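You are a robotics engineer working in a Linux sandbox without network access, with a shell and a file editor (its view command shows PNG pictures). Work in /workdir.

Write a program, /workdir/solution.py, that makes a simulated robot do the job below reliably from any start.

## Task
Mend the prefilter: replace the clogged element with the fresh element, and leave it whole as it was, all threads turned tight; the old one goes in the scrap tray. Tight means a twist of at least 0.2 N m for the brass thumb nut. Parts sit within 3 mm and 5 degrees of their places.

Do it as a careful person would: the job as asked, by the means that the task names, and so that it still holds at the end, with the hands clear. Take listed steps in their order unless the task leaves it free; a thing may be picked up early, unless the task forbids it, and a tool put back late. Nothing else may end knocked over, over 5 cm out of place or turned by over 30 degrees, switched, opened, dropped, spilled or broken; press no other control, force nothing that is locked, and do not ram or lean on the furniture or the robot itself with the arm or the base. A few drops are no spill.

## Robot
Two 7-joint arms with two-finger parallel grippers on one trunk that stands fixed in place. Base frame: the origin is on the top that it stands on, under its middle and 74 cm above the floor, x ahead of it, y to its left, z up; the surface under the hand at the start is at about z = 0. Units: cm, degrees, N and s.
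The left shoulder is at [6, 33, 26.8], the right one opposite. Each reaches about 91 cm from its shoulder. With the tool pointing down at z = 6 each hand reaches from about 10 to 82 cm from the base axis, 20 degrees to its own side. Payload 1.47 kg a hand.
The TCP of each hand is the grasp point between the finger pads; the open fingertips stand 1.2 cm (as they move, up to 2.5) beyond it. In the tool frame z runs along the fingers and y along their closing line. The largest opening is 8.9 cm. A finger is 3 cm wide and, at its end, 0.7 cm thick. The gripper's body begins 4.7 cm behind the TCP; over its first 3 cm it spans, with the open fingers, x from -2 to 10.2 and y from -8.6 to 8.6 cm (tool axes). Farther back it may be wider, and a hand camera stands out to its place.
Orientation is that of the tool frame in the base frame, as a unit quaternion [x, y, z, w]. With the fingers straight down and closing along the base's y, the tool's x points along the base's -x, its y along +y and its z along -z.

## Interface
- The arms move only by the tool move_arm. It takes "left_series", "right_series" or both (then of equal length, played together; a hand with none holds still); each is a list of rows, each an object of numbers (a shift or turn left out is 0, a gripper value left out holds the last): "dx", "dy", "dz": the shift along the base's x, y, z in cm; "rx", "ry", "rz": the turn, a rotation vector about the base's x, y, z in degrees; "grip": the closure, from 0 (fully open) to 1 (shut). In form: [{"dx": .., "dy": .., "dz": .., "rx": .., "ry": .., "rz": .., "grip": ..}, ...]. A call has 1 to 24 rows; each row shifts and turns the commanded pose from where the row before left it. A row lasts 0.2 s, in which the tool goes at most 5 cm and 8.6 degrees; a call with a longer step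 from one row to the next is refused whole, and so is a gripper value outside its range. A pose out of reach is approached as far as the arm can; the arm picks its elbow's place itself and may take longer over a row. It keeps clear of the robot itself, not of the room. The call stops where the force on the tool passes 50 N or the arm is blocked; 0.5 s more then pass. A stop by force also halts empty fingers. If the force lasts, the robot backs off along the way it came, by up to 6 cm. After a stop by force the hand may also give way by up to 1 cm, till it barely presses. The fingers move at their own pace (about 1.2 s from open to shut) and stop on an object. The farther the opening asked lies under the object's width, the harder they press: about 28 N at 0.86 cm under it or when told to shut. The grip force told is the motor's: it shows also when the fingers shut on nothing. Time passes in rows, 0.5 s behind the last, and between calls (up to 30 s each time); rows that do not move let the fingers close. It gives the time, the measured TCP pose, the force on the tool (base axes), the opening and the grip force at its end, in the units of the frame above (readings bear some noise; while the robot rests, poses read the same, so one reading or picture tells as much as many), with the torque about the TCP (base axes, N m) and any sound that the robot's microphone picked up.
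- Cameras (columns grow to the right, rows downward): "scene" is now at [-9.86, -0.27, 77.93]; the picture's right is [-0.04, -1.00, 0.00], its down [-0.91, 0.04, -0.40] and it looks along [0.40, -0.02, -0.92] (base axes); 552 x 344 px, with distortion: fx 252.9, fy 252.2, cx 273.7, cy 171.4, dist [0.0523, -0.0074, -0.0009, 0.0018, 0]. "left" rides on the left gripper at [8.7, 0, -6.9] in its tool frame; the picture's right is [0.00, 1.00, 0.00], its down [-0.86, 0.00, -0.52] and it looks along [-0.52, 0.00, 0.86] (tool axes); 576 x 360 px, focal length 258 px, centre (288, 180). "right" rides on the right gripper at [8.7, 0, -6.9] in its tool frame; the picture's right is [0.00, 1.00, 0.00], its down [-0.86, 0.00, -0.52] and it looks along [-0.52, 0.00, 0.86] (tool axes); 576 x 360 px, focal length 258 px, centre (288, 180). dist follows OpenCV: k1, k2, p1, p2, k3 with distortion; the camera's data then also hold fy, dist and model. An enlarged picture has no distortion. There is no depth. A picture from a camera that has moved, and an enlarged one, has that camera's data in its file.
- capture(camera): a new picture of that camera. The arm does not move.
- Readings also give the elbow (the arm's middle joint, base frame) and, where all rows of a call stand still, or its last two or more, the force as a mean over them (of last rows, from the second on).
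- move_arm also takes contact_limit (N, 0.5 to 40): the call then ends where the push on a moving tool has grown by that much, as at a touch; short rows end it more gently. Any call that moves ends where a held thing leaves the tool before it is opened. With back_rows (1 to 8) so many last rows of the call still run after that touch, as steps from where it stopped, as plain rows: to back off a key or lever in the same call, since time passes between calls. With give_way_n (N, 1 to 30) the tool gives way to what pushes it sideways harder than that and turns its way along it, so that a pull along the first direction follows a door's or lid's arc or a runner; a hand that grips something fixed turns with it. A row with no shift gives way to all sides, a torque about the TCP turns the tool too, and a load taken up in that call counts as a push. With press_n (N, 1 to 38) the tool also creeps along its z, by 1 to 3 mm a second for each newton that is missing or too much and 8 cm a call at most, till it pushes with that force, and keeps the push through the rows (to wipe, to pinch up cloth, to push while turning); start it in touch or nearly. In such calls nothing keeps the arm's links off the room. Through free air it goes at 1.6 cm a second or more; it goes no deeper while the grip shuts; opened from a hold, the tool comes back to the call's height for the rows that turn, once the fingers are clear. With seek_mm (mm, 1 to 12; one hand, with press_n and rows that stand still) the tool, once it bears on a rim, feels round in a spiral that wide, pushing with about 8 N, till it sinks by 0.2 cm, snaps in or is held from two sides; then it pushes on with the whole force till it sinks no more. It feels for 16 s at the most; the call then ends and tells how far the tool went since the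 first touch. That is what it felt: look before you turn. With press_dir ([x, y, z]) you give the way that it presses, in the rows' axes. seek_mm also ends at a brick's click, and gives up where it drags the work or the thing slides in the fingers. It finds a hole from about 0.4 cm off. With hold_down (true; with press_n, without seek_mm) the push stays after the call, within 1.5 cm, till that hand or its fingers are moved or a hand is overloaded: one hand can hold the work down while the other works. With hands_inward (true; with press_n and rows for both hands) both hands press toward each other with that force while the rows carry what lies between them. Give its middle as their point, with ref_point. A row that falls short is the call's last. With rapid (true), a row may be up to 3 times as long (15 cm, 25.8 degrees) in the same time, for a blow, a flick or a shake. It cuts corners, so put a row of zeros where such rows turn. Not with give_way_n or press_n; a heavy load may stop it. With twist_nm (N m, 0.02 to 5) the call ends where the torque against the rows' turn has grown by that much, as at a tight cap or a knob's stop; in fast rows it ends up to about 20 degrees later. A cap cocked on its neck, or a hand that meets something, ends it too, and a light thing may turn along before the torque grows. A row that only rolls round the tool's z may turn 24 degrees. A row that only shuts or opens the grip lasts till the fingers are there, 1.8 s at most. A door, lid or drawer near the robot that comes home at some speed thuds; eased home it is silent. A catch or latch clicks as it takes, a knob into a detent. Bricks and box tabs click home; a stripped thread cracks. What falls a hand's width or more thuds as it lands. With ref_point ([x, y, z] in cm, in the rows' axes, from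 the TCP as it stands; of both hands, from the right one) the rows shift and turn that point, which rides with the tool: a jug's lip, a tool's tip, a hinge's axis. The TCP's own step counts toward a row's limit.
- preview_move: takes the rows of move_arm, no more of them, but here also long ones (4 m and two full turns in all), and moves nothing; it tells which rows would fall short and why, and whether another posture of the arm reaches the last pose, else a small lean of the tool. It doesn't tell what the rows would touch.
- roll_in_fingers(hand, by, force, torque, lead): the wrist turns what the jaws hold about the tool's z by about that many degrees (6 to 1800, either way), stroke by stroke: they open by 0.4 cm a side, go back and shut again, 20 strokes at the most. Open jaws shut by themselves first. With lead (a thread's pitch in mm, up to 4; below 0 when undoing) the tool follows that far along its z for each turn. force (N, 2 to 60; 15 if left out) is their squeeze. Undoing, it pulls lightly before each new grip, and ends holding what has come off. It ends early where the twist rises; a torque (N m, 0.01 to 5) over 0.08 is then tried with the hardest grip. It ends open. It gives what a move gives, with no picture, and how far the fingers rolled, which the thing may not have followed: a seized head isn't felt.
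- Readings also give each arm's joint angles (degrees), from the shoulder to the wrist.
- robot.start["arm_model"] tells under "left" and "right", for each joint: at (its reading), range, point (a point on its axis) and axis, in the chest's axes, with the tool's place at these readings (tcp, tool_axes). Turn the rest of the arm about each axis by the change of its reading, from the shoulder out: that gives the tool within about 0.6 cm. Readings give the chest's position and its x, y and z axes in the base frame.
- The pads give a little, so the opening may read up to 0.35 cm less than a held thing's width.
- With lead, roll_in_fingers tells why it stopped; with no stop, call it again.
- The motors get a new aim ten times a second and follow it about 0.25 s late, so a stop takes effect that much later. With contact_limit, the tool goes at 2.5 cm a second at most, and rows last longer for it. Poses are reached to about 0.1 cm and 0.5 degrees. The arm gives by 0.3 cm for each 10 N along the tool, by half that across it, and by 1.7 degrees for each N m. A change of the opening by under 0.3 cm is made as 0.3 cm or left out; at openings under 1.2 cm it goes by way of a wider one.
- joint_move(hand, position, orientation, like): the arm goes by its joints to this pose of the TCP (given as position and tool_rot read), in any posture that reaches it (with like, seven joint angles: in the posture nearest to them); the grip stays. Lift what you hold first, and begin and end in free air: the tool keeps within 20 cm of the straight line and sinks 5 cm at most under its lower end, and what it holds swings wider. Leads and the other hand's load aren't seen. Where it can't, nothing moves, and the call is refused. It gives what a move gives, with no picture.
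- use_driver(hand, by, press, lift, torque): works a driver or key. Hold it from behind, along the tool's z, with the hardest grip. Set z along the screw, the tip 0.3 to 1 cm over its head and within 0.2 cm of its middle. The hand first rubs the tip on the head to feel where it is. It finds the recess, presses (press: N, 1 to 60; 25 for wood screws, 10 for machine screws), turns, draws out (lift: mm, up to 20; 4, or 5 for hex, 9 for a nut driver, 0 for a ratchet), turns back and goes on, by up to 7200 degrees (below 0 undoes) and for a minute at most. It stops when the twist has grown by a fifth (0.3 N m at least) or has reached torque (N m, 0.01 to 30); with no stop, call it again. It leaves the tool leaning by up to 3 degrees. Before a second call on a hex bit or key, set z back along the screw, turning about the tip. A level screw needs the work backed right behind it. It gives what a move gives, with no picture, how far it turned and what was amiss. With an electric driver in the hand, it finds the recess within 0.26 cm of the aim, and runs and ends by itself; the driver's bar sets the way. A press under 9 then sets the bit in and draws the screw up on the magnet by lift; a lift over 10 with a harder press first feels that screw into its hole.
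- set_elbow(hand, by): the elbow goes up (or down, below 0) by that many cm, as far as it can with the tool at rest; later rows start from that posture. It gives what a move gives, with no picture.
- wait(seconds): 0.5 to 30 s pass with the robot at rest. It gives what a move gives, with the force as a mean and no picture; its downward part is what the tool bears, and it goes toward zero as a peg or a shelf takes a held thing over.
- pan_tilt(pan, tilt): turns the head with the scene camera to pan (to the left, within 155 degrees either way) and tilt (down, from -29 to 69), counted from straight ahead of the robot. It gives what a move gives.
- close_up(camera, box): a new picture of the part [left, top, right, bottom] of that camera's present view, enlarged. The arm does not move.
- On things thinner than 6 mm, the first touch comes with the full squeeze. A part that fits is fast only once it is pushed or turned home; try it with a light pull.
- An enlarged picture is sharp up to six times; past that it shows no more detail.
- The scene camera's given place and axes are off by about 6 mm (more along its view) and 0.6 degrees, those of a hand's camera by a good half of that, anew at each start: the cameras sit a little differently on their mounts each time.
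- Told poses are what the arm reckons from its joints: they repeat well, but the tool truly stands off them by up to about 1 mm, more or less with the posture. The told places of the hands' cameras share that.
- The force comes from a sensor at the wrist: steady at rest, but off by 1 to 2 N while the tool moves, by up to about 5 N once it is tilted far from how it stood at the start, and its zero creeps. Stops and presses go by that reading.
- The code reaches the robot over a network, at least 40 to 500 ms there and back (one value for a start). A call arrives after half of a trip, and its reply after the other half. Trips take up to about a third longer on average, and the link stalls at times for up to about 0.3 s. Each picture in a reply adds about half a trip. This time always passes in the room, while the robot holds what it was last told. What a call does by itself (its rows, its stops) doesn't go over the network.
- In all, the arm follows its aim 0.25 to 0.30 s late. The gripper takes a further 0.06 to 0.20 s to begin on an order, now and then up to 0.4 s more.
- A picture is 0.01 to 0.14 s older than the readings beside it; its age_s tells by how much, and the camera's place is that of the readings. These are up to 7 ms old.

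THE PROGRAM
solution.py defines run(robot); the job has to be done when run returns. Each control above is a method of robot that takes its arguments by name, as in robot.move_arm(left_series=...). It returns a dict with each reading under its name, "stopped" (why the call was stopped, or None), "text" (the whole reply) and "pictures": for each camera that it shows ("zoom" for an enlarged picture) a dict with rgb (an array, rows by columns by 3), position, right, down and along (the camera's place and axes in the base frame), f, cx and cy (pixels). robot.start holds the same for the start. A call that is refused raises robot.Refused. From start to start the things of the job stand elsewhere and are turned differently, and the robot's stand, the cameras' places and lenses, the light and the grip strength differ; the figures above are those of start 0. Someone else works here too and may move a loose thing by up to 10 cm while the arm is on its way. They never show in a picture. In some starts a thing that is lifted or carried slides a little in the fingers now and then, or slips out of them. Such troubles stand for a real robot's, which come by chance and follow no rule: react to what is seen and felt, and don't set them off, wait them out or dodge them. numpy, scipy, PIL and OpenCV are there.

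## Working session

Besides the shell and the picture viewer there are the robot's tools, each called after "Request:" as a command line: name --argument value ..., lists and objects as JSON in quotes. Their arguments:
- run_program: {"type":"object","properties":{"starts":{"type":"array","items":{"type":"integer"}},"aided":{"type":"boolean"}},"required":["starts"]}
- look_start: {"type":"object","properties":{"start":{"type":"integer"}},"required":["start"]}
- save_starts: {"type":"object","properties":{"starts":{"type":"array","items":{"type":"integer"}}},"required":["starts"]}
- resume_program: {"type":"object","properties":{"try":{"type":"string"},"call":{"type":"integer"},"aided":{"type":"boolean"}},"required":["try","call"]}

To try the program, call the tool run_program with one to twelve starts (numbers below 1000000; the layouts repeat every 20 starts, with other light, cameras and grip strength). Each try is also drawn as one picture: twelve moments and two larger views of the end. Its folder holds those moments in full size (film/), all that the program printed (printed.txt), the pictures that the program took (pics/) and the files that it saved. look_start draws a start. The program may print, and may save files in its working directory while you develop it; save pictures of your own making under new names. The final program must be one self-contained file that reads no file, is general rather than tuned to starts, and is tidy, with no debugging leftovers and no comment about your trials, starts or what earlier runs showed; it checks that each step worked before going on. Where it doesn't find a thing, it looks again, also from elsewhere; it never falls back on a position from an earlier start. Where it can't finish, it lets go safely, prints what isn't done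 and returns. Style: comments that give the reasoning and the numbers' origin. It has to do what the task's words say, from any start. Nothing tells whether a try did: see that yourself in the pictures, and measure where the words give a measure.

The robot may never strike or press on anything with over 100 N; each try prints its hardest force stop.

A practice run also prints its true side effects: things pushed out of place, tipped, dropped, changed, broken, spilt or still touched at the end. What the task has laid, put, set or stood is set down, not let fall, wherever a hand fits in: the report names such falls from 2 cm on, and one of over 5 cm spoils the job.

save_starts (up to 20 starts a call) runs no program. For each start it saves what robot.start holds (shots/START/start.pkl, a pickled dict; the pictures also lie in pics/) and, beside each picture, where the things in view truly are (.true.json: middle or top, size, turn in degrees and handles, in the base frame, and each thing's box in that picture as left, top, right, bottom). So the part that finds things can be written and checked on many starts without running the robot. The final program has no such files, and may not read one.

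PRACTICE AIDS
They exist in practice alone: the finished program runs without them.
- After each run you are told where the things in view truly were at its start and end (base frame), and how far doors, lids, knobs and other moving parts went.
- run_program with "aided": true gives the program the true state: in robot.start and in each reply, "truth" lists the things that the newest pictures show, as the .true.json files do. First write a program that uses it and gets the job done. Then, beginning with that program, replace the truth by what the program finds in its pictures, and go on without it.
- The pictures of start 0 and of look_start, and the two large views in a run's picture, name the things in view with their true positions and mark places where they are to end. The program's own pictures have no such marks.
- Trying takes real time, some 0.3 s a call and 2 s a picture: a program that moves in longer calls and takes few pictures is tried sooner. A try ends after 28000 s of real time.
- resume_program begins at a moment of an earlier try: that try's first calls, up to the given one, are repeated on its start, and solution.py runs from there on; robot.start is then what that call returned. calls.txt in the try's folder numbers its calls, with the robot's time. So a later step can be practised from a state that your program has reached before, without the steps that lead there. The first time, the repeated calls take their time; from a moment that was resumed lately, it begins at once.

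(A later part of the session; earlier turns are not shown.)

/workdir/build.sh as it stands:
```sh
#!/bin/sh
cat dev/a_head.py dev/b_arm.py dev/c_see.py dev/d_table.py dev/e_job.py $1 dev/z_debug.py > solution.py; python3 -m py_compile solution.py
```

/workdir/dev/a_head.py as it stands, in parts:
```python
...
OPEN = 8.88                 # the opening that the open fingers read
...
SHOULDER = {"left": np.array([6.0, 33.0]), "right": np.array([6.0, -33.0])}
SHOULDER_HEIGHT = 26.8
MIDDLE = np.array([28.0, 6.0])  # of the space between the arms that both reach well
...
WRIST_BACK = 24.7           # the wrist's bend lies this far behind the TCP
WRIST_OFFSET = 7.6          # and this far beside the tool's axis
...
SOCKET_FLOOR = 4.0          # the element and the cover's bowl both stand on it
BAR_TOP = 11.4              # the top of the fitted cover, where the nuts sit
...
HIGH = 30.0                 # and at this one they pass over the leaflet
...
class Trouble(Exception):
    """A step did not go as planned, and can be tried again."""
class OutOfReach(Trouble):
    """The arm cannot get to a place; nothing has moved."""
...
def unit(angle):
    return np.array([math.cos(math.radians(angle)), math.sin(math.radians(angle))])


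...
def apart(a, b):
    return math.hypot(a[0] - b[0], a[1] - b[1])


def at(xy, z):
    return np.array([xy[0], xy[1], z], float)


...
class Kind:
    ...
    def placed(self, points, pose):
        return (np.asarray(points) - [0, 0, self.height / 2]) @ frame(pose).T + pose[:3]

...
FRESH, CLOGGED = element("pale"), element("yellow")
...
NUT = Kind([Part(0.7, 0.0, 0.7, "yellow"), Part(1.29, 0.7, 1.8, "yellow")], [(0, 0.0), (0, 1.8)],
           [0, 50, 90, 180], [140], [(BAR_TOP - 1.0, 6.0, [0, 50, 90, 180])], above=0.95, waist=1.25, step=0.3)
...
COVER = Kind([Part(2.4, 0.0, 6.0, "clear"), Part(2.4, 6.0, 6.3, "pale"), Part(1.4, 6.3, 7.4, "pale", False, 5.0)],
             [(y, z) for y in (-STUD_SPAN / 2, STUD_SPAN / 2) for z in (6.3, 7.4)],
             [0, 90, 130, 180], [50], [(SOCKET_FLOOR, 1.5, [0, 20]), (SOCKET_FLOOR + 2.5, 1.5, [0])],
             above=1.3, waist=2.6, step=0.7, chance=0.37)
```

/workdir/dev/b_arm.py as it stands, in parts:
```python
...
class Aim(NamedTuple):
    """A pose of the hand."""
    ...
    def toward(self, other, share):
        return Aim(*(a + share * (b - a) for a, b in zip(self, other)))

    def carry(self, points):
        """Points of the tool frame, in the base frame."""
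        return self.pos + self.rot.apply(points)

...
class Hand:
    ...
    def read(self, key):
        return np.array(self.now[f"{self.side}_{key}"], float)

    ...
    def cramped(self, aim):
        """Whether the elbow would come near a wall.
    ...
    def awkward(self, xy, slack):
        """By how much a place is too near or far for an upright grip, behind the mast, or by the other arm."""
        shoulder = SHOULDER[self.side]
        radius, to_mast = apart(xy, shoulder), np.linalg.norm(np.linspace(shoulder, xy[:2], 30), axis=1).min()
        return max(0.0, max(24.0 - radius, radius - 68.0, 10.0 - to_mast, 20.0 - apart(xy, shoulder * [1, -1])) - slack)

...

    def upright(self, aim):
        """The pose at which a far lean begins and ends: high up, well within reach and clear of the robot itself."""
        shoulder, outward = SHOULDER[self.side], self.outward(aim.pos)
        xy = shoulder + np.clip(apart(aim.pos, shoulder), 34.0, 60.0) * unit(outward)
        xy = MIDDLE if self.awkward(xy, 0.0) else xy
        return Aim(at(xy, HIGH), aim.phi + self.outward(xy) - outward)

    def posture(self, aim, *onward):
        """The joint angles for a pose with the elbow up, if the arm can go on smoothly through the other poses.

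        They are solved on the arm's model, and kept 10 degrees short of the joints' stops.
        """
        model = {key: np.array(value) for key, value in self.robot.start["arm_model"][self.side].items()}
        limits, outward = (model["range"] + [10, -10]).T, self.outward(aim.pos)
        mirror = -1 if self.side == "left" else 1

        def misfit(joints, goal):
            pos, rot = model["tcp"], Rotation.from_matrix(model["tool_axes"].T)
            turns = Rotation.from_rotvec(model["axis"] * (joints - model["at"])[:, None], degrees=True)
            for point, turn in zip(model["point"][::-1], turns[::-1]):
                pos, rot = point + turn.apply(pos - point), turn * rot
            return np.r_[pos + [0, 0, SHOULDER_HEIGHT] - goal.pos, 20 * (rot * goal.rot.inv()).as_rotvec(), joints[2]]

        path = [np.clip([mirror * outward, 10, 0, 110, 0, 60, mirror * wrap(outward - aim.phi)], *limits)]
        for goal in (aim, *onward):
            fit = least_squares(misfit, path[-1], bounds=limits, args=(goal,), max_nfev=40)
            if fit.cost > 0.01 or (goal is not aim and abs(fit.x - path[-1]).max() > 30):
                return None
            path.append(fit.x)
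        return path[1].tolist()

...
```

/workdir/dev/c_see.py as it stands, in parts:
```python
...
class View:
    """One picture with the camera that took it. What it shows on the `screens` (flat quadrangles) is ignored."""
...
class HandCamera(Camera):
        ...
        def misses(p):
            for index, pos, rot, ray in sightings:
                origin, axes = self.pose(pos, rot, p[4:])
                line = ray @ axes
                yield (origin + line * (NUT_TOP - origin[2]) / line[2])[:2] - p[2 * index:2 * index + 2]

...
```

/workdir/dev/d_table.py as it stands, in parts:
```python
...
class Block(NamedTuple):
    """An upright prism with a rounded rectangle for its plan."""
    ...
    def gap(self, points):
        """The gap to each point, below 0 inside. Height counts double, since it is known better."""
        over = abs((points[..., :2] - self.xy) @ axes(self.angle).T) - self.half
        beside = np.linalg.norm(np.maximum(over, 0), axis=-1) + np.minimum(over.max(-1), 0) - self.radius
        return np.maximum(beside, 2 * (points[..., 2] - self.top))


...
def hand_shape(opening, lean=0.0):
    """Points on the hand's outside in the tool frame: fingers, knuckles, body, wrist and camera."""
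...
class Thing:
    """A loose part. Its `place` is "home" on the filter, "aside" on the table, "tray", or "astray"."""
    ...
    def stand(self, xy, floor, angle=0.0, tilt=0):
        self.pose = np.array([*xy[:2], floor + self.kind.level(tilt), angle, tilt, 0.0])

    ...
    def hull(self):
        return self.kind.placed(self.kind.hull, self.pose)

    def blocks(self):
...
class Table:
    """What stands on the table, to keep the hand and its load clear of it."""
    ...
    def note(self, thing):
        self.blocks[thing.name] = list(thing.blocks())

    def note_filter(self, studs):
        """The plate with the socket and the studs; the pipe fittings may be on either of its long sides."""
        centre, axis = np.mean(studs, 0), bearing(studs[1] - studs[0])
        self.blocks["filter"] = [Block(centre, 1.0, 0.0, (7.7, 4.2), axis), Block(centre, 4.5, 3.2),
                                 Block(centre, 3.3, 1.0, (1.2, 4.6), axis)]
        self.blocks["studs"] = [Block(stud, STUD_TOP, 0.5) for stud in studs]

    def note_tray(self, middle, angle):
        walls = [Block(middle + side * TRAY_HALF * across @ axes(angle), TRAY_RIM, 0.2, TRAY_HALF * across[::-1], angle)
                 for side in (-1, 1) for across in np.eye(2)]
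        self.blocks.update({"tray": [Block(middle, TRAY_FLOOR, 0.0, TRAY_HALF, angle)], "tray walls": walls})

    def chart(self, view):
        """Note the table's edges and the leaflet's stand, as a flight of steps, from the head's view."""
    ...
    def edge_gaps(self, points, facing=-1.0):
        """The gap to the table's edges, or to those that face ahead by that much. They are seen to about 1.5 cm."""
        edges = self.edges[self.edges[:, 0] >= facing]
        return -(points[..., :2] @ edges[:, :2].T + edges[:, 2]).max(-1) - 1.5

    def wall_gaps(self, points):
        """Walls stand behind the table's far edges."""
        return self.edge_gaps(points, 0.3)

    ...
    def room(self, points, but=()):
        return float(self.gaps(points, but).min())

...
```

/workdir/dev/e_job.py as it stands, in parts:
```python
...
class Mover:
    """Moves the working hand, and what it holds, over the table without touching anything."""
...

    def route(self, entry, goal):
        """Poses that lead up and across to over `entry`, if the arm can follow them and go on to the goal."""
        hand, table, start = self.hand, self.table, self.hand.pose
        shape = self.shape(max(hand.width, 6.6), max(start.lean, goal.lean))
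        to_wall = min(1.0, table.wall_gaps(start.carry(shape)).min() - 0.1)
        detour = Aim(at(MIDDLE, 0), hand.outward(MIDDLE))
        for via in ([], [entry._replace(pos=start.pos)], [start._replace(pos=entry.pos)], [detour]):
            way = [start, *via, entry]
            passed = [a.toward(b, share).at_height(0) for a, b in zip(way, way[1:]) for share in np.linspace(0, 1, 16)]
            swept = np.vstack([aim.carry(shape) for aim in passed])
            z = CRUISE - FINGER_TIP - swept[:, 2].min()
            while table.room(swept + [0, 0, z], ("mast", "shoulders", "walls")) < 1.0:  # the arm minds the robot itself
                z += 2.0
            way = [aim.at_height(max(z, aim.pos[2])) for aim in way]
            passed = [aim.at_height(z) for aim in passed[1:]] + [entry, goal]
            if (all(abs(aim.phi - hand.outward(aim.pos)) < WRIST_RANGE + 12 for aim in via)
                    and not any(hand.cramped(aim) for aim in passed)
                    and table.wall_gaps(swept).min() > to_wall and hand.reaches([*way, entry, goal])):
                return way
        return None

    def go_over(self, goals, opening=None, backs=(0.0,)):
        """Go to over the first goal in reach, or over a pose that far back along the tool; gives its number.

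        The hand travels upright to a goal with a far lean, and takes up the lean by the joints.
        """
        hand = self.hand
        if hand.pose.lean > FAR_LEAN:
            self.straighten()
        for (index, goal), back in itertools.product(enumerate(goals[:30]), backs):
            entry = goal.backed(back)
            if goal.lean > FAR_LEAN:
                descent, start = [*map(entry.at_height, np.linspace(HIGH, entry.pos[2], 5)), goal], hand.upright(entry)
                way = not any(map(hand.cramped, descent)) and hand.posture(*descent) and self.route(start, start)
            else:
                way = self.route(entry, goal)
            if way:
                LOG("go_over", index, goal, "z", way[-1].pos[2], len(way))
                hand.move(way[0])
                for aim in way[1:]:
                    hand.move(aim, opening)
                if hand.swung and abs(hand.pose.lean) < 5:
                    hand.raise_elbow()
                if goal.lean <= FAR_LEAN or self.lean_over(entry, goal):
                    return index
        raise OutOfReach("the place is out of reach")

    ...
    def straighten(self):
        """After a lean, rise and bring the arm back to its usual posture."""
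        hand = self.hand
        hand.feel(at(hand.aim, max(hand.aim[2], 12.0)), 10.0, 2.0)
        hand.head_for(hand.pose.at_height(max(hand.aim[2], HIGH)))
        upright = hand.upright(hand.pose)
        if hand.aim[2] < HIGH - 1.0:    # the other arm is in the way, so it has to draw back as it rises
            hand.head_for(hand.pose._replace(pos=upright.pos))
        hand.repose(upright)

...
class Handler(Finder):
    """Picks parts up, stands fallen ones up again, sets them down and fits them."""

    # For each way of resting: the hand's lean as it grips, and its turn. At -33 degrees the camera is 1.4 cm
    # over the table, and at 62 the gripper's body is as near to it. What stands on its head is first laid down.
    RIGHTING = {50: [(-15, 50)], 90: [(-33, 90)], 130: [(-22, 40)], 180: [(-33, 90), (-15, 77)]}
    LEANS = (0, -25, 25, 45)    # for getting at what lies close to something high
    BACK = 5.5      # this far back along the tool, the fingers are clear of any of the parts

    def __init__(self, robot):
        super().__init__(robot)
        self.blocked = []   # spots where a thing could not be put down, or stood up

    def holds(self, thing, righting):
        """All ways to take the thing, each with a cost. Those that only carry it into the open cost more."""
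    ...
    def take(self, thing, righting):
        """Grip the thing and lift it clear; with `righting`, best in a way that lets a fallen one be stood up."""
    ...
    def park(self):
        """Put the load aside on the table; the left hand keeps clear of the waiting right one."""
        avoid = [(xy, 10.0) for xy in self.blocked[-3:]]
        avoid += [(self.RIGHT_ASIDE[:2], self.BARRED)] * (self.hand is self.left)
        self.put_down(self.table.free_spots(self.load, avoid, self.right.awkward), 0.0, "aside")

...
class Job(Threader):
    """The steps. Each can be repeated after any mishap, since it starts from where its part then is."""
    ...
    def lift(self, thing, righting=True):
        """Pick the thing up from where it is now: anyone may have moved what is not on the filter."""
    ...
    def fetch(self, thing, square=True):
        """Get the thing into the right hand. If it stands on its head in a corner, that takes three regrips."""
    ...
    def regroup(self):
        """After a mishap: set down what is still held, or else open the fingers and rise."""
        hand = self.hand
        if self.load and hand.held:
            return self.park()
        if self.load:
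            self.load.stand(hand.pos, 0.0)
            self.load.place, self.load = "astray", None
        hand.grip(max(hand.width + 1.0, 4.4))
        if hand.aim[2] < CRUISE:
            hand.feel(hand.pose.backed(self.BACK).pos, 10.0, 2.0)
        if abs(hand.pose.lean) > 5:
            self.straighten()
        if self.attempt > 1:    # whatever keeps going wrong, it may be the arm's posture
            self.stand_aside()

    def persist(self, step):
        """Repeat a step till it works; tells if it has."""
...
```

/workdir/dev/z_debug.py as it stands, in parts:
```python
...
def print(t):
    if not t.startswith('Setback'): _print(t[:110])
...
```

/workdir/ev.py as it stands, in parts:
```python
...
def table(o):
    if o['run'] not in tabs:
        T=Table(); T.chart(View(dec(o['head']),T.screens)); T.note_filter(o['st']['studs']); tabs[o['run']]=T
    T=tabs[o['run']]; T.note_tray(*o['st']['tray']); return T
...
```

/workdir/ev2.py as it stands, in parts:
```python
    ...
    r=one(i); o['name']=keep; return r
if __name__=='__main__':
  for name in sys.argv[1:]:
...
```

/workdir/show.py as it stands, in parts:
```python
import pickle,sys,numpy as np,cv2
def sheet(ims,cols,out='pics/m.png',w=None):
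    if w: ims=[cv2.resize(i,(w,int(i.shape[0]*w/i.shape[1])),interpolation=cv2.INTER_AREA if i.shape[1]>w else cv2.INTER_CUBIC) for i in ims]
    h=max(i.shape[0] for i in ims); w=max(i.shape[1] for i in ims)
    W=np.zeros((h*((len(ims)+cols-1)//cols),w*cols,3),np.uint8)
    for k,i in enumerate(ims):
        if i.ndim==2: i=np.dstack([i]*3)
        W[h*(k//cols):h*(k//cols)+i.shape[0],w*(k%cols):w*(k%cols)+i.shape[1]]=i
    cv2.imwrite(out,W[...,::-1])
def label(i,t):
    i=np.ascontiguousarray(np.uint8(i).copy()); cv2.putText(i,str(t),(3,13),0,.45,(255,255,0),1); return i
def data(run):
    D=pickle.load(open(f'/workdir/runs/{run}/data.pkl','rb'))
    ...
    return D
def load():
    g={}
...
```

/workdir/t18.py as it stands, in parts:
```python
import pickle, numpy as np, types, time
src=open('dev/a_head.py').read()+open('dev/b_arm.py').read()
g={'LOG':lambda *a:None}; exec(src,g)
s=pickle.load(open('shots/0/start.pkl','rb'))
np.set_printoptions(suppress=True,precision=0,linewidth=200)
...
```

View /workdir/pics/m.png

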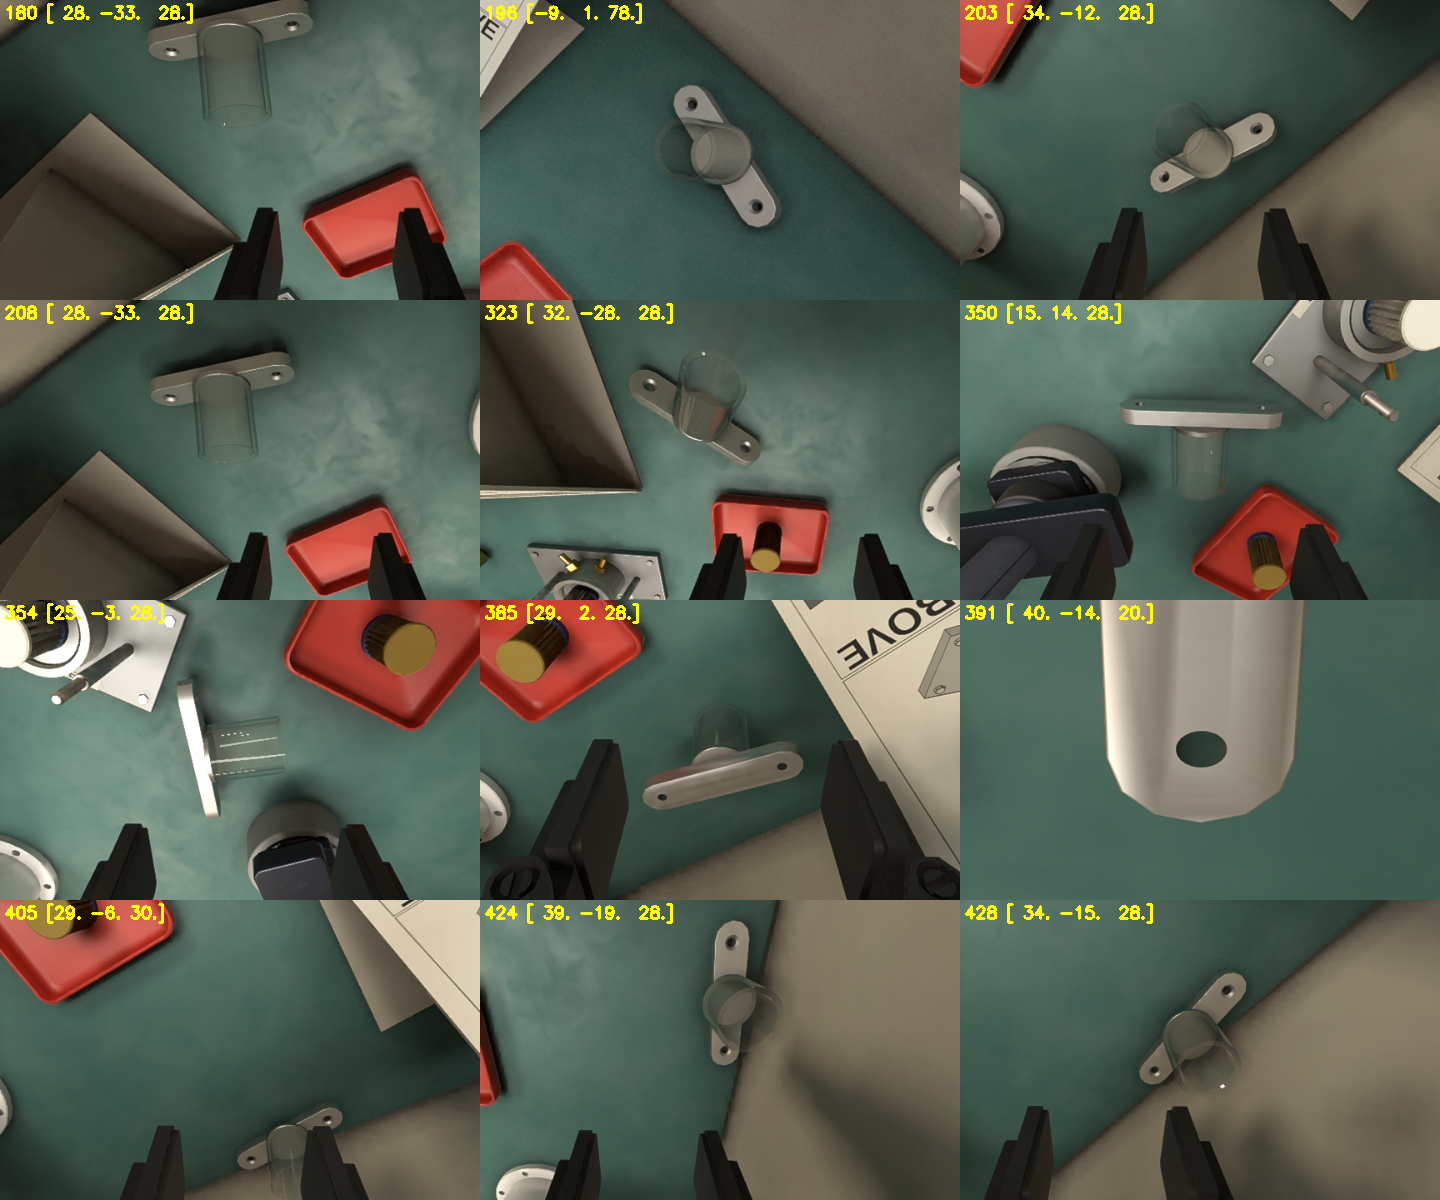

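```bash
cd /workdir && python3 - <<'E'
def edit(p, pairs):
    s=open(p).read()
    for a,b in pairs:
        assert s.count(a)==1,a
        s=s.replace(a,b)
    open(p,'w').write(s)
s=open('dev/b_arm.py').read()
i=s.index('    def upright(self, aim):'); j=s.index('    def posture(')
open('dev/b_arm.py','w').write(s[:i]+s[j:])
edit('dev/e_job.py',[
("""    def route(self, entry, goal):
""",'''    def upright(self, aim):
        """Where a far lean begins and ends: high up, and as far toward the middle as the upright hand needs."""
        hand, shape = self.hand, self.shape(OPEN, 0.0)
        shoulder, outward = SHOULDER[hand.side], hand.outward(aim.pos)
        for xy in np.linspace(shoulder + np.clip(apart(aim.pos, shoulder), 34.0, 60.0) * unit(outward), MIDDLE, 12):
            pose = Aim(at(xy, HIGH), aim.phi + hand.outward(xy) - outward)
            if not (hand.awkward(xy, 0.0) or hand.cramped(pose)) and self.table.room(pose.carry(shape)) > 3.0:
                break
        return pose

    def route(self, entry, goal):
'''),
("goal], hand.upright(entry)","goal], self.upright(entry)"),
("upright = hand.upright(hand.pose)","upright = self.upright(hand.pose)"),
("""        \"\"\"After a lean, rise and bring the arm back to its usual posture.\"\"\"""","""        \"\"\"After a lean or a stretch, rise and bring the arm back to its usual posture.\"\"\""""),
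("# the other arm is in the way, so it has to draw back as it rises","# at full stretch, or by the other arm, it has to draw back as it rises"),
("LEANS = (0, -25, 25, 45)    #","LEANS = (0, -25, 25, 45, 60)    #"),
("""        \"\"\"After a mishap: set down what is still held, or else open the fingers and rise.\"\"\"
        hand = self.hand
        if self.load and hand.held:
            return self.park()
""","""        \"\"\"After a mishap: set down what is still held, or else open the fingers and rise.

        Whatever keeps going wrong, it may be the arm's posture, so from the second time on that is renewed.
        \"\"\"
        hand = self.hand
        if self.load and hand.held:
            if self.attempt > 1:
                self.straighten()
            return self.park()
"""),
("        if self.attempt > 1:    # whatever keeps going wrong, it may be the arm's posture\n","        if self.attempt > 1:\n"),
])
E
grep -n "upright(" dev/*.py; cat dev/inj3.py; cat off.py | head -40; ls shots | tr '\n' ' '
```

```text
dev/e_job.py:56:    def upright(self, aim):
dev/e_job.py:98:                descent, start = [*map(entry.at_height, np.linspace(HIGH, entry.pos[2], 5)), goal], self.upright(entry)
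dev/e_job.py:129:        upright = self.upright(hand.pose)


# ======== fault injection (practice only) ========
import random
_INJ = {"rng": None, "step": 0, "n": 0, "plan": None}
_play = Hand.play
def _play_inj(self, rows, **options):
    if _INJ["rng"] is None:
        rng = _INJ["rng"] = random.Random(int(self.robot.start["pictures"]["scene"]["rgb"].sum()) + 1)
        _INJ["plan"] = set([rng.choice([5, 6]), 4, 7])
    rng = _INJ["rng"]
    moving = sum(abs(r.get(k, 0)) for r in rows for k in ("dx", "dy", "dz")) > 4
    across = sum(abs(r.get(k, 0)) for r in rows for k in ("dx", "dy")) > 4
    if self.held and _INJ["n"] in _INJ["plan"] and _INJ["step"] < 1 and moving and not options and (across or rng.random() < 0.3):
        _INJ["step"] += 1
        k = rng.randrange(len(rows))
        held, self.held = self.held, None
        rows = [dict(r) for r in rows[:k + 4]]; rows[k]["grip"] = closure(held + 2.5)
        _play(self, rows + [{}] * 3, **options)
        LOG("INJECT", self.pos, self.pose.lean)
        self.held = held
        return _play(self, [{"grip": closure(held - 0.6)}])
    return _play(self, rows, **options)
Hand.play = _play_inj

_go = Mover.go_over
def _go2(self, *a, **k):
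    def peek(tag):
        if self.load and self.grip.turn:
            self.robot.capture(camera=self.hand.side); LOG("PEEK", tag, self.hand.pose.lean, self.hand.width, TRUTH(self.load, self.hand.pos), self.hand.pos)
    peek("lifted"); r = _go(self, *a, **k); peek("over"); return r
Mover.go_over = _go2
_lg = Handler.let_go
def _lg2(self, place):
    if self.grip.turn:
        self.robot.capture(camera=self.hand.side); LOG("PEEK touch", self.hand.pose.lean, self.hand.width, TRUTH(self.load, self.hand.pos), self.hand.pos)
    _lg(self, place)
Handler.let_go = _lg2
"""offline Finder from a run's data"""
import numpy as np, re
from show import data
np.set_printoptions(suppress=True,precision=2,linewidth=200)
def load(run):
    src=''.join(open('/workdir/dev/'+f).read() for f in ['a_head.py','b_arm.py','c_see.py','d_table.py','e_job.py'])
    g={'LOG':lambda *a:None,'TRUTH':lambda *a:None}; exec(src,g)
    D=data(run); log=open(f'/workdir/runs/{run}/log.txt').read()
    nums=lambda s:np.array([float(x) for x in re.findall(r'-?\d+\.\d+',s)])
    st=nums([l for l in log.split('\n') if ' studs ' in l][0].split('studs')[1])[:4].reshape(2,2)
    sv=nums([l for l in log.split('\n') if ' survey ' in l][0].split('survey')[1])
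    F=g['Finder'].__new__(g['Finder']); F.table=T=g['Table'](); F.attempt=1; F.studs=list(st); F.things=[]
    v=g['View'](D[0][1],T.screens); T.chart(v.placed(v.origin+sv[-3:],v.axes)); T.note_filter(F.studs)
    def views(call): return [g['View'](d[1],T.screens) for d in D if d[0]<=call][-2:]
    return g,F,views
0 1 10 109 11 12 13 14 15 16 17 18 19 2 3 4 5 6 7 8 9 
```

```bash
cd /workdir && cat > dz.py <<'E'
"""offline dead-zone test of the planning: kinematic mock of the arm"""
import sys, pickle, glob, re, math, numpy as np, time
from show import data
np.set_printoptions(suppress=True,precision=1,linewidth=200)
src=''.join(open('/workdir/dev/'+f).read() for f in ['a_head.py','b_arm.py','c_see.py','d_table.py','e_job.py'])
g={'LOG':lambda *a:None,'TRUTH':lambda *a:None,'MARK':lambda *a:None}; exec(src,g); globals().update({k:v for k,v in g.items() if not k.startswith('__')})
class R:
    class Refused(Exception): pass
    start=pickle.load(open('shots/0/start.pkl','rb'))
class MH(Hand):
    width=4.0; swung=False; force=np.zeros(3); joints=np.zeros(7)
    pos=property(lambda s:s.aim); rot=property(lambda s:s.aim_rot)
    def __init__(s,job,side):
        s.robot,s.side,s.wall_gaps,s.now,s.job,s.held=R,side,job.table.wall_gaps,R.start,job,None
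        s.put(Aim(np.array([30.,-14,42]),38.) if side=='right' else Mover.LEFT_WAY[-1])
    def put(s,a): s.aim,s.aim_rot=a.pos.copy(),a.rot
    def ok(s,a):
        w=a.carry([0,0,-WRIST_BACK]); out=apart(w,SHOULDER[s.side]); up=w[2]-SHOULDER_HEIGHT
        if math.hypot(out-WRIST_OFFSET,up)>62.5 or abs(a.phi-s.outward(a.pos))>135: return False
        if s.side=='left' and np.linalg.norm(np.linspace(SHOULDER['left'],a.pos[:2],20)-[30,-14],axis=1).min()<17: return False
        return True
    def reaches(s,way):
        way=[s.pose,*way]; return all(s.ok(a.toward(b,t)) for a,b in zip(way,way[1:]) for t in (.33,.67,1))
    def head_for(s,goal,opening=None):
        p=s.pose; s.put(max((p.toward(goal,t) for t in np.linspace(0,1,11) if t==0 or s.ok(p.toward(goal,t))),key=lambda a:-np.linalg.norm(a.pos-goal.pos)))
    def repose(s,a):
        if not s.posture(a): raise OutOfReach('no posture')
        s.put(a)
    def settle(s,a): pass
    def raise_elbow(s): pass
    def play(s,*a,**k): pass
    def grip(s,o): s.held=None; s.width=max(o,0.1)
    def feel(s,pos,limit,step=0.4):
        j=s.job; p=s.pose._replace(pos=np.array(pos,float))
        if limit==3.0: s.aim=p.pos+[0,0,1.3]; return True
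        if limit==6.0:
            pts=p.carry(hand_shape(j.trying.opening,p.lean)); T=j.table
            room=min(T.room(pts,(j.target.name,'tray','walls','leaflet'))+0.6,T.blocks and min(b.gap(pts).min() for b in T.blocks['leaflet'])+1.0,T.wall_gaps(pts).min()+1.5)
            j.story.append((s.side[0],round(p.phi-s.outward(p.pos)),round(p.lean),j.trying.turn,round(room,1)))
            if room<0: raise Trouble('collides')
        s.aim=p.pos; return False
class J(Job):
    def __init__(s,table,studs):
        s.robot,s.table,s.studs,s.attempt,s.blocked,s.load,s.grip,s.story=R,table,studs,0,[],None,None,[]
        s.left,s.right=MH(s,'left'),MH(s,'right'); s.hand=s.right; s.things=[]
        s.right.put(Aim(np.array([28.,0,17.3]),56.))
    def locate(s,t): s.table.note(t)
    def search_tray(s,*a): pass
    def drag(s,n): s.story.append('drag')
    def centred(s,t,grip): return grip
    def lower(s,pos): s.hand.aim=np.array(pos,float)
    def hold(s,t,grip): s.hand.width=grip.width; Job.hold(s,t,grip)
    trying=property(lambda s:s.target.misses[-1])
def layout(run):
    D=data(run); log=open(f'/workdir/runs/{run}/log.txt').read()
    nums=lambda s:np.array([float(x) for x in re.findall(r'-?\d+\.\d+',s)])
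    st=nums([l for l in log.split('\n') if ' studs ' in l][0].split('studs')[1])[:4].reshape(2,2)
    sv=nums([l for l in log.split('\n') if ' survey ' in l][0].split('survey')[1])
    tr=nums([l for l in log.split('\n') if ' tray (' in l][0].split('tray')[1])
    T=Table(); v=View(D[0][1],T.screens); T.chart(v.placed(v.origin+sv[-3:],v.axes)); T.note_filter(list(st)); T.note_tray(tr[:2],tr[2])
    return {k:[tuple(b) for b in v] for k,v in T.blocks.items()},T.edges,list(st)
def layouts():
    try: return pickle.load(open('dz.pkl','rb'))
    except FileNotFoundError:
        L={}
        for r in sorted(glob.glob('runs/05[15]_*')):
            n=int(r.split('start')[1])%20
            if n not in L: L[n]=layout(r[5:])
        pickle.dump(L,open('dz.pkl','wb')); return L
def table(l):
    T=Table(); T.blocks={k:[Block(*b) for b in v] for k,v in l[0].items()}; T.edges=l[1]; return T
def trial(l,kind,xy,ang,tilt,full):
    T=table(l); t=Thing('x',kind,'astray'); t.stand(xy,0.0,ang,tilt); j=J(T,l[2]); j.target=t
    def step():
        if full: j.fetch(t)
        else: j.lift(t); j.park() if full is None else None
    out=[]; g['print']=lambda m:j.story.append(m[9:28])
    j.ATTEMPTS=8
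    return j.persist(step),j.story
if __name__=='__main__':
    L=layouts(); rng=np.random.default_rng(int(sys.argv[1])); name=sys.argv[2]; kind=g[name]; t0=time.time(); n=bad=0
    full={'take':False,'park':None,'full':True}[sys.argv[4]]; near=sys.argv[5] if len(sys.argv)>5 else ''
    while time.time()-t0<float(sys.argv[3]):
        k=rng.choice(list(L)); T=table(L[k]); xy=np.array([32.,2.])+rng.uniform(-32,32,2); ang=rng.uniform(-180,180); tilt=rng.choice(kind.rests)
        t=Thing('x',kind,'astray'); t.stand(xy,0.0,ang,tilt); h=t.hull()
        if apart(xy,(32,2))>32 or T.room(h,('walls',))<-0.3 or T.edge_gaps(h).min()<-1.5: continue
        if near=='wall' and T.wall_gaps(h).min()>4: continue
        ok,story=trial(L[k],kind,xy,ang,int(tilt),full); n+=1; bad+=not ok
        if not ok or len(story)>5:
            who=min(T.blocks,key=lambda b:min(x.gap(h).min() for x in T.blocks[b]))
            print('OK ' if ok else 'BAD',k,xy,round(ang),tilt,f'wall {T.wall_gaps(h).min()+1.5:.1f} {who} {T.room(h,("walls",)):.1f} R {apart(xy,SHOULDER["right"]):.0f}',' '.join(str(s).replace(' ','').replace("'",'') for s in story[:7]),flush=True)
    print(name,n,bad)
E
export OMP_NUM_THREADS=1; python3 -c "
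import dz; print(list(dz.layouts()))"; (python3 dz.py 1 COVER 240 take wall > /tmp/a.txt 2>&1 & python3 dz.py 2 COVER 240 take > /tmp/b.txt 2>&1; wait); cut -c1-230 /tmp/a.txt | tail -40; cut -c1-230 /tmp/b.txt | tail -40
```

```text
[16, 2, 3, 8, 9, 12, 13, 14, 15, 17, 18, 19, 0, 1, 4, 5, 6, 7]
BAD 16 [ 43.9 -20. ] -41 90 wall 1.4 leaflet 1.6 R 40 (r,-62,60,0,np.float64(-0.9)) collides (r,-62,60,0,np.float64(-0.9)) collides (r,-62,25,0,np.float64(-1.4)) collides theplaceisoutof
BAD 6 [ 39.8 -22.5] -139 180 wall 0.6 leaflet 14.9 R 35 theplaceisoutof theplaceisoutof theplaceisoutof theplaceisoutof theplaceisoutof theplaceisoutof theplaceisoutof
BAD 16 [ 44.3 -19.5] -171 130 wall 1.5 leaflet 0.2 R 41 theplaceisoutof theplaceisoutof theplaceisoutof theplaceisoutof theplaceisoutof theplaceisoutof theplaceisoutof
BAD 15 [ 37.4 -25.8] -161 130 wall 1.3 leaflet 7.3 R 32 theplaceisoutof theplaceisoutof theplaceisoutof theplaceisoutof theplaceisoutof theplaceisoutof theplaceisoutof
BAD 13 [ 48.9 -13.9] -86 0 wall 1.9 leaflet 6.3 R 47 (r,-110,60,0,np.float64(-2.1)) collides (r,-110,60,0,np.float64(-2.1)) collides (r,-110,60,0,np.float64(-2.1)) collides theplaceisoutof
BAD 13 [ 29.1 -29.4] 7 130 wall 2.6 shoulders 10.5 R 23 theplaceisoutof theplaceisoutof theplaceisoutof theplaceisoutof theplaceisoutof theplaceisoutof theplaceisoutof
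BAD 8 [ 43.  -16.6] 4 90 wall 2.2 leaflet 4.1 R 40 (r,66,0,0.0,np.float64(-1.4)) collides (r,66,0,0.0,np.float64(-1.4)) collides (r,66,0,0.0,np.float64(-1.4)) collides theplaceisoutof
BAD 5 [ 40.3 -21.6] -29 0 wall 3.7 leaflet 6.0 R 36 theplaceisoutof theplaceisoutof theplaceisoutof theplaceisoutof theplaceisoutof theplaceisoutof theplaceisoutof
BAD 4 [ 44.5 -18.7] -170 180 wall 1.5 leaflet 16.1 R 41 theplaceisoutof theplaceisoutof theplaceisoutof theplaceisoutof theplaceisoutof theplaceisoutof theplaceisoutof
BAD 0 [ 35.7 -24.6] -11 180 wall 4.2 tray walls 13.1 R 31 theplaceisoutof theplaceisoutof theplaceisoutof theplaceisoutof theplaceisoutof theplaceisoutof theplaceisoutof
BAD 12 [ 38.5 -27.1] -33 180 wall 2.0 leaflet 1.4 R 33 theplaceisoutof theplaceisoutof theplaceisoutof theplaceisoutof theplaceisoutof theplaceisoutof theplaceisoutof
BAD 18 [54.4 -8.3] -149 130 wall 0.8 leaflet 0.3 R 54 (r,4,25,0,np.float64(-0.8)) collides (r,4,25,0,np.float64(-0.8)) collides (r,4,25,0,np.float64(-0.8)) collides (l,71,25,0,np.float64(-0.8))
BAD 12 [ 32.2 -29.8] -109 130 wall 0.1 leaflet 9.1 R 26 (r,62,-25,0,np.float64(-1.4)) collides (r,62,-25,0,np.float64(-1.4)) collides (r,-118,25,0,np.float64(-1.4)) collides theplaceisoutof
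BAD 14 [ 54. -10.] 90 0 wall 1.1 leaflet 2.8 R 53 theplaceisoutof theplaceisoutof theplaceisoutof (l,-49,60,0,np.float64(-6.3)) collides theplaceisoutof theplaceisoutof
BAD 3 [ 34.4 -26. ] 171 180 wall 3.6 leaflet 8.7 R 29 theplaceisoutof theplaceisoutof theplaceisoutof theplaceisoutof theplaceisoutof theplaceisoutof theplaceisoutof
BAD 14 [ 32.6 -23.8] 65 0 wall 5.3 tray walls 8.2 R 28 theplaceisoutof theplaceisoutof theplaceisoutof theplaceisoutof theplaceisoutof theplaceisoutof theplaceisoutof
BAD 6 [ 48.6 -12.7] 21 180 wall 1.7 leaflet 0.1 R 47 theplaceisoutof theplaceisoutof theplaceisoutof theplaceisoutof theplaceisoutof theplaceisoutof theplaceisoutof
BAD 7 [ 39.8 -22.8] 71 90 wall 2.7 leaflet 6.3 R 35 (r,55,-25,0,np.float64(-0.7)) collides (r,55,-25,0,np.float64(-0.7)) collides (r,55,-25,0,np.float64(-0.7)) collides theplaceisoutof
BAD 0 [ 43.8 -19.8] 63 180 wall 0.0 tray walls 14.1 R 40 (r,45,25,0,np.float64(-3.3)) collides (r,45,25,0,np.float64(-3.3)) collides (r,45,25,0,np.float64(-3.3)) collides theplaceisoutof
COVER 34 19
BAD 16 [ 37.7 -13.7] -147 180 wall 8.0 leaflet 3.0 R 37 (r,2,0,0,np.float64(-3.9)) collides (r,2,0,0,np.float64(-3.9)) collides (r,2,0,0,np.float64(-3.9)) collides (r,2,0,0,np.float64(-3.9))
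BAD 7 [ 4.3 16.2] 53 130 wall 54.0 shoulders 2.7 R 49 (r,-40,0,0,-0.3) collides (r,-40,0,0,-0.3) collides (r,-40,0,0,-0.3) collides (l,-30,-25,0,-1.6)
BAD 3 [ 18.4 -22. ] 95 0 wall 17.4 tray walls 0.8 R 17 theplaceisoutof theplaceisoutof theplaceisoutof theplaceisoutof theplaceisoutof theplaceisoutof theplaceisoutof
OK  5 [ 1.5 10.8] 110 90 wall 52.4 mast 1.0 R 44 (l,30,0,0,-0.9) collides (l,30,0,0,-0.9) collides (l,30,0,0,-0.9) collides (r,-72,0,0.0,3.3)
BAD 6 [ 24.2 -25.9] -157 0 wall 9.8 tray walls 8.2 R 20 theplaceisoutof theplaceisoutof theplaceisoutof theplaceisoutof theplaceisoutof theplaceisoutof theplaceisoutof
BAD 15 [ 36. -25.] -116 130 wall 0.8 leaflet 7.1 R 31 (r,48,-25,0,np.float64(-2.0)) collides (r,48,-25,0,np.float64(-2.0)) collides (r,48,-25,0,np.float64(-2.0)) collides theplaceisoutof
BAD 15 [ 35.1 -23.5] -105 90 wall 2.1 leaflet 6.6 R 31 (r,55,0,0,np.float64(-0.1)) collides (r,55,0,0,np.float64(-0.1)) collides (r,55,0,0,np.float64(-0.1)) collides (r,56,25,0,np.float64(-1.3))
OK  14 [9.8 8.4] -121 180 wall 44.0 filter 3.0 R 42 (l,-40,0,0,-1.4) collides (l,-40,0,0,-1.4) collides (l,-40,0,0,-1.4) collides (r,-25,-15,77,5.0)
OK  19 [ 7.6 11.7] 57 90 wall 48.5 mast 4.7 R 45 (l,-35,-25,0,-2.8) collides (l,-35,-25,0,-2.8) collides (l,-35,-25,0,-2.8) collides (r,-32,0,0,3.0)
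BAD 2 [ 30.1 -28.6] -49 180 wall 7.3 shoulders 10.4 R 24 theplaceisoutof theplaceisoutof theplaceisoutof theplaceisoutof theplaceisoutof theplaceisoutof theplaceisoutof
BAD 3 [6.1 6.3] 174 0 wall 46.2 mast 0.2 R 39 (l,-6,0,0.0,-0.9) collides (l,-6,0,0.0,-0.9) collides (l,-6,0,0.0,-0.9) collides (r,85,60,0,-0.1)
BAD 2 [ 41.9 -14.7] -45 90 wall 7.3 leaflet 0.6 R 40 (r,-74,60,0,np.float64(-1.9)) collides (r,-74,60,0,np.float64(-1.9)) collides (r,107,0,0,np.float64(-2.3)) collides theplaceisoutof
OK  9 [ 5.7 10.2] 67 130 wall 48.9 mast 2.1 R 43 (l,-21,0,0,-2.4) collides (l,-21,0,0,-2.4) collides (l,-21,0,0,-2.4) collides (r,-23,-22,40,1.5)
BAD 19 [ 45.1 -18.5] -112 0 wall 0.4 tray walls 13.4 R 42 (r,48,60,0,np.float64(-13.4)) collides (r,48,60,0,np.float64(-13.4)) collides (r,48,60,0,np.float64(-13.4)) collides theplaceisoutof
BAD 8 [ 47.8 -15.1] 121 0 wall 4.5 leaflet 2.3 R 45 (r,-83,60,0,np.float64(-1.1)) collides (r,-83,60,0,np.float64(-1.1)) collides (r,-83,60,0,np.float64(-1.1)) collides theplaceisoutof
BAD 8 [60.7 -5.4] 129 0 wall 2.4 leaflet 0.3 R 61 (r,-79,60,0,np.float64(-6.9)) collides (r,-79,60,0,np.float64(-6.9)) collides (r,-79,60,0,np.float64(-6.9)) collides (l,-16,60,0,np.float64(-6.9))
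BAD 1 [31.2  3. ] 4 130 wall 25.1 filter 0.3 R 44 (r,-51,-22,40,-0.6) collides (r,-51,-22,40,-0.6) collides (r,-51,-22,40,-0.6) collides theplaceisoutof
BAD 17 [ 21.4 -24.2] 125 130 wall 14.7 shoulders 2.8 R 18 theplaceisoutof theplaceisoutof theplaceisoutof theplaceisoutof theplaceisoutof theplaceisoutof theplaceisoutof
BAD 4 [51.5 -4.3] 71 0 wall 6.3 leaflet 2.9 R 54 (r,39,60,0,np.float64(-8.7)) collides (r,39,60,0,np.float64(-8.7)) collides (r,39,60,0,np.float64(-8.7)) collides (l,-70,60,0,np.float64(-7.0))
BAD 13 [ 13.2 -14.3] -59 0 wall 28.9 tray walls 2.7 R 20 theplaceisoutof theplaceisoutof theplaceisoutof theplaceisoutof theplaceisoutof theplaceisoutof theplaceisoutof
OK  8 [ 6.8 -8.9] -92 130 wall 33.7 tray walls 0.3 R 24 (r,0,-25,0,-1.5) collides (r,0,-25,0,-1.5) collides (r,0,-25,0,-1.5) collides (l,-3,-25,0,0.8)
BAD 14 [57.1 -6.6] 77 180 wall 0.6 leaflet -0.1 R 58 (r,49,25,0,np.float64(-5.2)) collides (r,49,25,0,np.float64(-5.2)) collides (r,49,25,0,np.float64(-5.2)) collides (l,-66,25,0,np.float64(-4.3))
BAD 12 [ 21.8 -24.9] -14 0 wall 14.0 shoulders 5.0 R 18 theplaceisoutof theplaceisoutof theplaceisoutof theplaceisoutof theplaceisoutof theplaceisoutof theplaceisoutof
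OK  9 [ 10.8 -19.5] -127 180 wall 22.8 tray walls 1.2 R 14 (l,-43,0,0,-4.7) collides (l,-43,0,0,-4.7) collides (l,-43,0,0,-4.7) collides (r,-17,-33,90,3.2)
OK  8 [  8.2 -15.1] 65 180 wall 29.1 tray walls 3.7 R 18 (l,-28,0,0,-1.0) collides (l,-28,0,0,-1.0) collides (l,-28,0,0,-1.0) collides (r,-17,-33,90,3.9)
OK  15 [  4.1 -13.3] 140 180 wall 36.2 tray walls 0.5 R 20 (r,44,-33,90,-1.5) collides (r,44,-33,90,-1.5) collides (r,44,-33,90,-1.5) collides (l,53,0,0,2.5)
BAD 3 [ 33.7 -15. ] 7 130 wall 9.2 leaflet 0.5 R 33 (r,-27,0,0,np.float64(-1.7)) collides (r,-27,0,0,np.float64(-1.7)) collides (r,-27,0,0,np.float64(-1.7)) collides (r,-27,0,0,np.float64(-1.7))
BAD 2 [ 15.2 -22.9] -6 0 wall 19.7 shoulders 0.2 R 14 theplaceisoutof theplaceisoutof theplaceisoutof theplaceisoutof theplaceisoutof theplaceisoutof theplaceisoutof
BAD 3 [ 34.7 -29.6] 141 180 wall 2.7 leaflet 10.0 R 29 theplaceisoutof theplaceisoutof theplaceisoutof theplaceisoutof theplaceisoutof theplaceisoutof theplaceisoutof
BAD 19 [58.4 -9.9] -29 180 wall 0.1 leaflet 0.3 R 57 (r,-53,60,0,np.float64(-0.3)) collides (r,-53,60,0,np.float64(-0.3)) collides (r,-53,60,0,np.float64(-0.3)) collides (l,10,60,0,np.float64(-0.3))
BAD 14 [2.  9.3] -100 0 wall 50.9 mast 1.6 R 42 (l,90,0,0.0,-0.3) collides (l,-90,0,0.0,-0.3) collides (l,90,0,0.0,-0.3) collides (r,75,0,0.0,-0.3)
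OK  2 [10.  -3.1] -144 0 wall 35.5 mast 1.7 R 30 (r,44,0,0.0,-0.3) collides (r,44,0,0.0,-0.3) collides (r,44,0,0.0,-0.3) collides (l,30,0,0.0,0.4)
BAD 17 [ 40.9 -24.5] 176 130 wall 0.9 leaflet 13.2 R 36 theplaceisoutof theplaceisoutof theplaceisoutof theplaceisoutof theplaceisoutof theplaceisoutof theplaceisoutof
BAD 5 [ 21.9 -23. ] -61 130 wall 13.4 shoulders 3.9 R 19 theplaceisoutof theplaceisoutof theplaceisoutof theplaceisoutof theplaceisoutof theplaceisoutof theplaceisoutof
BAD 13 [ 20.7 -27.8] -51 0 wall 14.2 shoulders 1.2 R 16 theplaceisoutof theplaceisoutof theplaceisoutof theplaceisoutof theplaceisoutof theplaceisoutof theplaceisoutof
OK  3 [ 7.9 -2.2] 56 90 wall 37.6 mast -0.1 R 31 (r,69,0,0.0,-0.7) collides (r,69,0,0.0,-0.7) collides (r,-31,-33,90,-1.4) collides (l,44,0,0.0,3.1)
BAD 14 [ 52.1 -10.5] -61 0 wall 4.3 leaflet 2.5 R 51 (r,-87,60,0,np.float64(-0.4)) collides (r,-87,60,0,np.float64(-0.4)) collides (r,-87,60,0,np.float64(-0.4)) collides (l,-18,60,0,np.float64(-0.4))
BAD 0 [53.1 -7.2] -67 130 wall 3.1 leaflet 5.1 R 54 (r,83,0,0,np.float64(-0.8)) collides (r,83,0,0,np.float64(-0.8)) collides (r,83,0,0,np.float64(-0.8)) collides (l,-27,25,0,np.float64(-2.8))
BAD 1 [ 25.6 -26.2] -174 0 wall 9.6 tray walls 8.2 R 21 theplaceisoutof theplaceisoutof theplaceisoutof theplaceisoutof theplaceisoutof theplaceisoutof theplaceisoutof
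COVER 364 36
```

```bash
cd /workdir && cat > dzmap.py <<'E'
from dz import *
import json
L=layouts(); ims=[]
def fresh_at(k):
    for f in glob.glob(f'shots/{k}/pics/*.true.json')+glob.glob(f'shots/{k}/*.true.json'):
        d=json.load(open(f)); d=d if isinstance(d,list) else d.get('things',d)
        for t in d:
            if 'fresh' in t['name']: return np.array((t.get('centre') or t.get('middle'))[:2])
def plan(k):
    T=table(L[k]); j=J(T,L[k][2]); f=Thing('f',FRESH,'aside'); f.stand(fresh_at(k),0); T.note(f); out=[]
    j.things=[Thing('n0',NUT,'home'),Thing('n1',NUT,'home'),Thing('c',COVER,'home')]; j.cover=j.things[2]; j.nuts=j.things[:2]
    for t,xy,z in zip(j.things,(*j.studs,j.centre),(BAR_TOP,BAR_TOP,SOCKET_FLOOR)): t.stand(xy,z,j.axis-90); T.note(t)
    for t in j.things:
        j.target=t; j.take(t,True); j.park(); out.append(t)
    return T,out
if __name__=='__main__':
  for k in sorted(L):
    T,out=plan(k)
    x,y=np.meshgrid(np.arange(70,-10,-.33),np.arange(45,-45,-.33),indexing='ij'); P=np.stack([x,y,0*x],-1)
    im=np.full((*x.shape,3),230,np.uint8); im[T.edge_gaps(P)<-1.5]=120
    for n,bs in T.blocks.items():
        c={'n0':(0,160,255),'n1':(0,160,255),'c':(255,0,0),'f':(0,160,0),'tray':(0,0,200)}.get(n,(60,60,60))
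        for b in bs: im[b.gap(P)<0]=c
    r=np.hypot(x-6,y+33); im[abs(r-62)<.2]=(200,0,200); im[abs(r-32)<.2]=(200,0,200)
    cv2.putText(im,str(k),(3,14),0,.5,(0,255,255),1); ims.append(im)
    print(k,[t.xy for t in out],round(T.wall_gaps(out[2].xy)+1.5,1))
  while len(ims)%5: ims.append(ims[0]*0)
  cv2.imwrite('pics/m.png',np.vstack([np.hstack(ims[i:i+5]) for i in range(0,len(ims),5)]))
E
OMP_NUM_THREADS=1 python3 dzmap.py
```

```text
0 [array([31., -6.]), array([35.5, 21. ]), array([43., -6.])] 16.5
1 [array([31. , -1.5]), array([38.5, 19.5]), array([40. ,  4.5])] 26.9
2 [array([38.5, 19.5]), array([29.5, 25.5]), array([ 34., -15.])] 16.4
3 [array([38.5, 19.5]), array([29.5, 25.5]), array([ 32.5, -18. ])] 14.8
4 [array([31. , -1.5]), array([38.5, 19.5]), array([40., -9.])] 17.0
5 [array([20.5,  9. ]), array([29.5, 28.5]), array([ 35.5, -12. ])] 16.6
6 [array([26.5, -6. ]), array([29.5, 21. ]), array([ 34., -15.])] 16.4
7 [array([29.5, -7.5]), array([38.5, 19.5]), array([29.5, 25.5])] 47.7
8 [array([17.5,  6. ]), array([28., 27.]), array([ 38.5, -10.5])] 17.0
9 [array([35.5, -1.5]), array([38.5, 19.5]), array([ 35.5, -13.5])] 16.2
12 [array([38.5, 19.5]), array([29.5, 25.5]), array([ 29.5, -19.5])] 16.3
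13 [array([32.5, -1.5]), array([34. , 22.5]), array([ 38.5, -10.5])] 16.3
14 [array([31. , -1.5]), array([38.5, 19.5]), array([40., -9.])] 16.6
15 [array([34. , 16.5]), array([28. , 22.5]), array([ 31., -18.])] 16.3
16 [array([28. , -7.5]), array([34. , 16.5]), array([28. , 25.5])] 44.9
17 [array([34. , -7.5]), array([38.5, 19.5]), array([29.5, 25.5])] 46.5
18 [array([38.5, 19.5]), array([29.5, 25.5]), array([41.5, -6. ])] 17.3
19 [array([34. ,  1.5]), array([44.5, 15. ]), array([43., -6.])] 16.6
```

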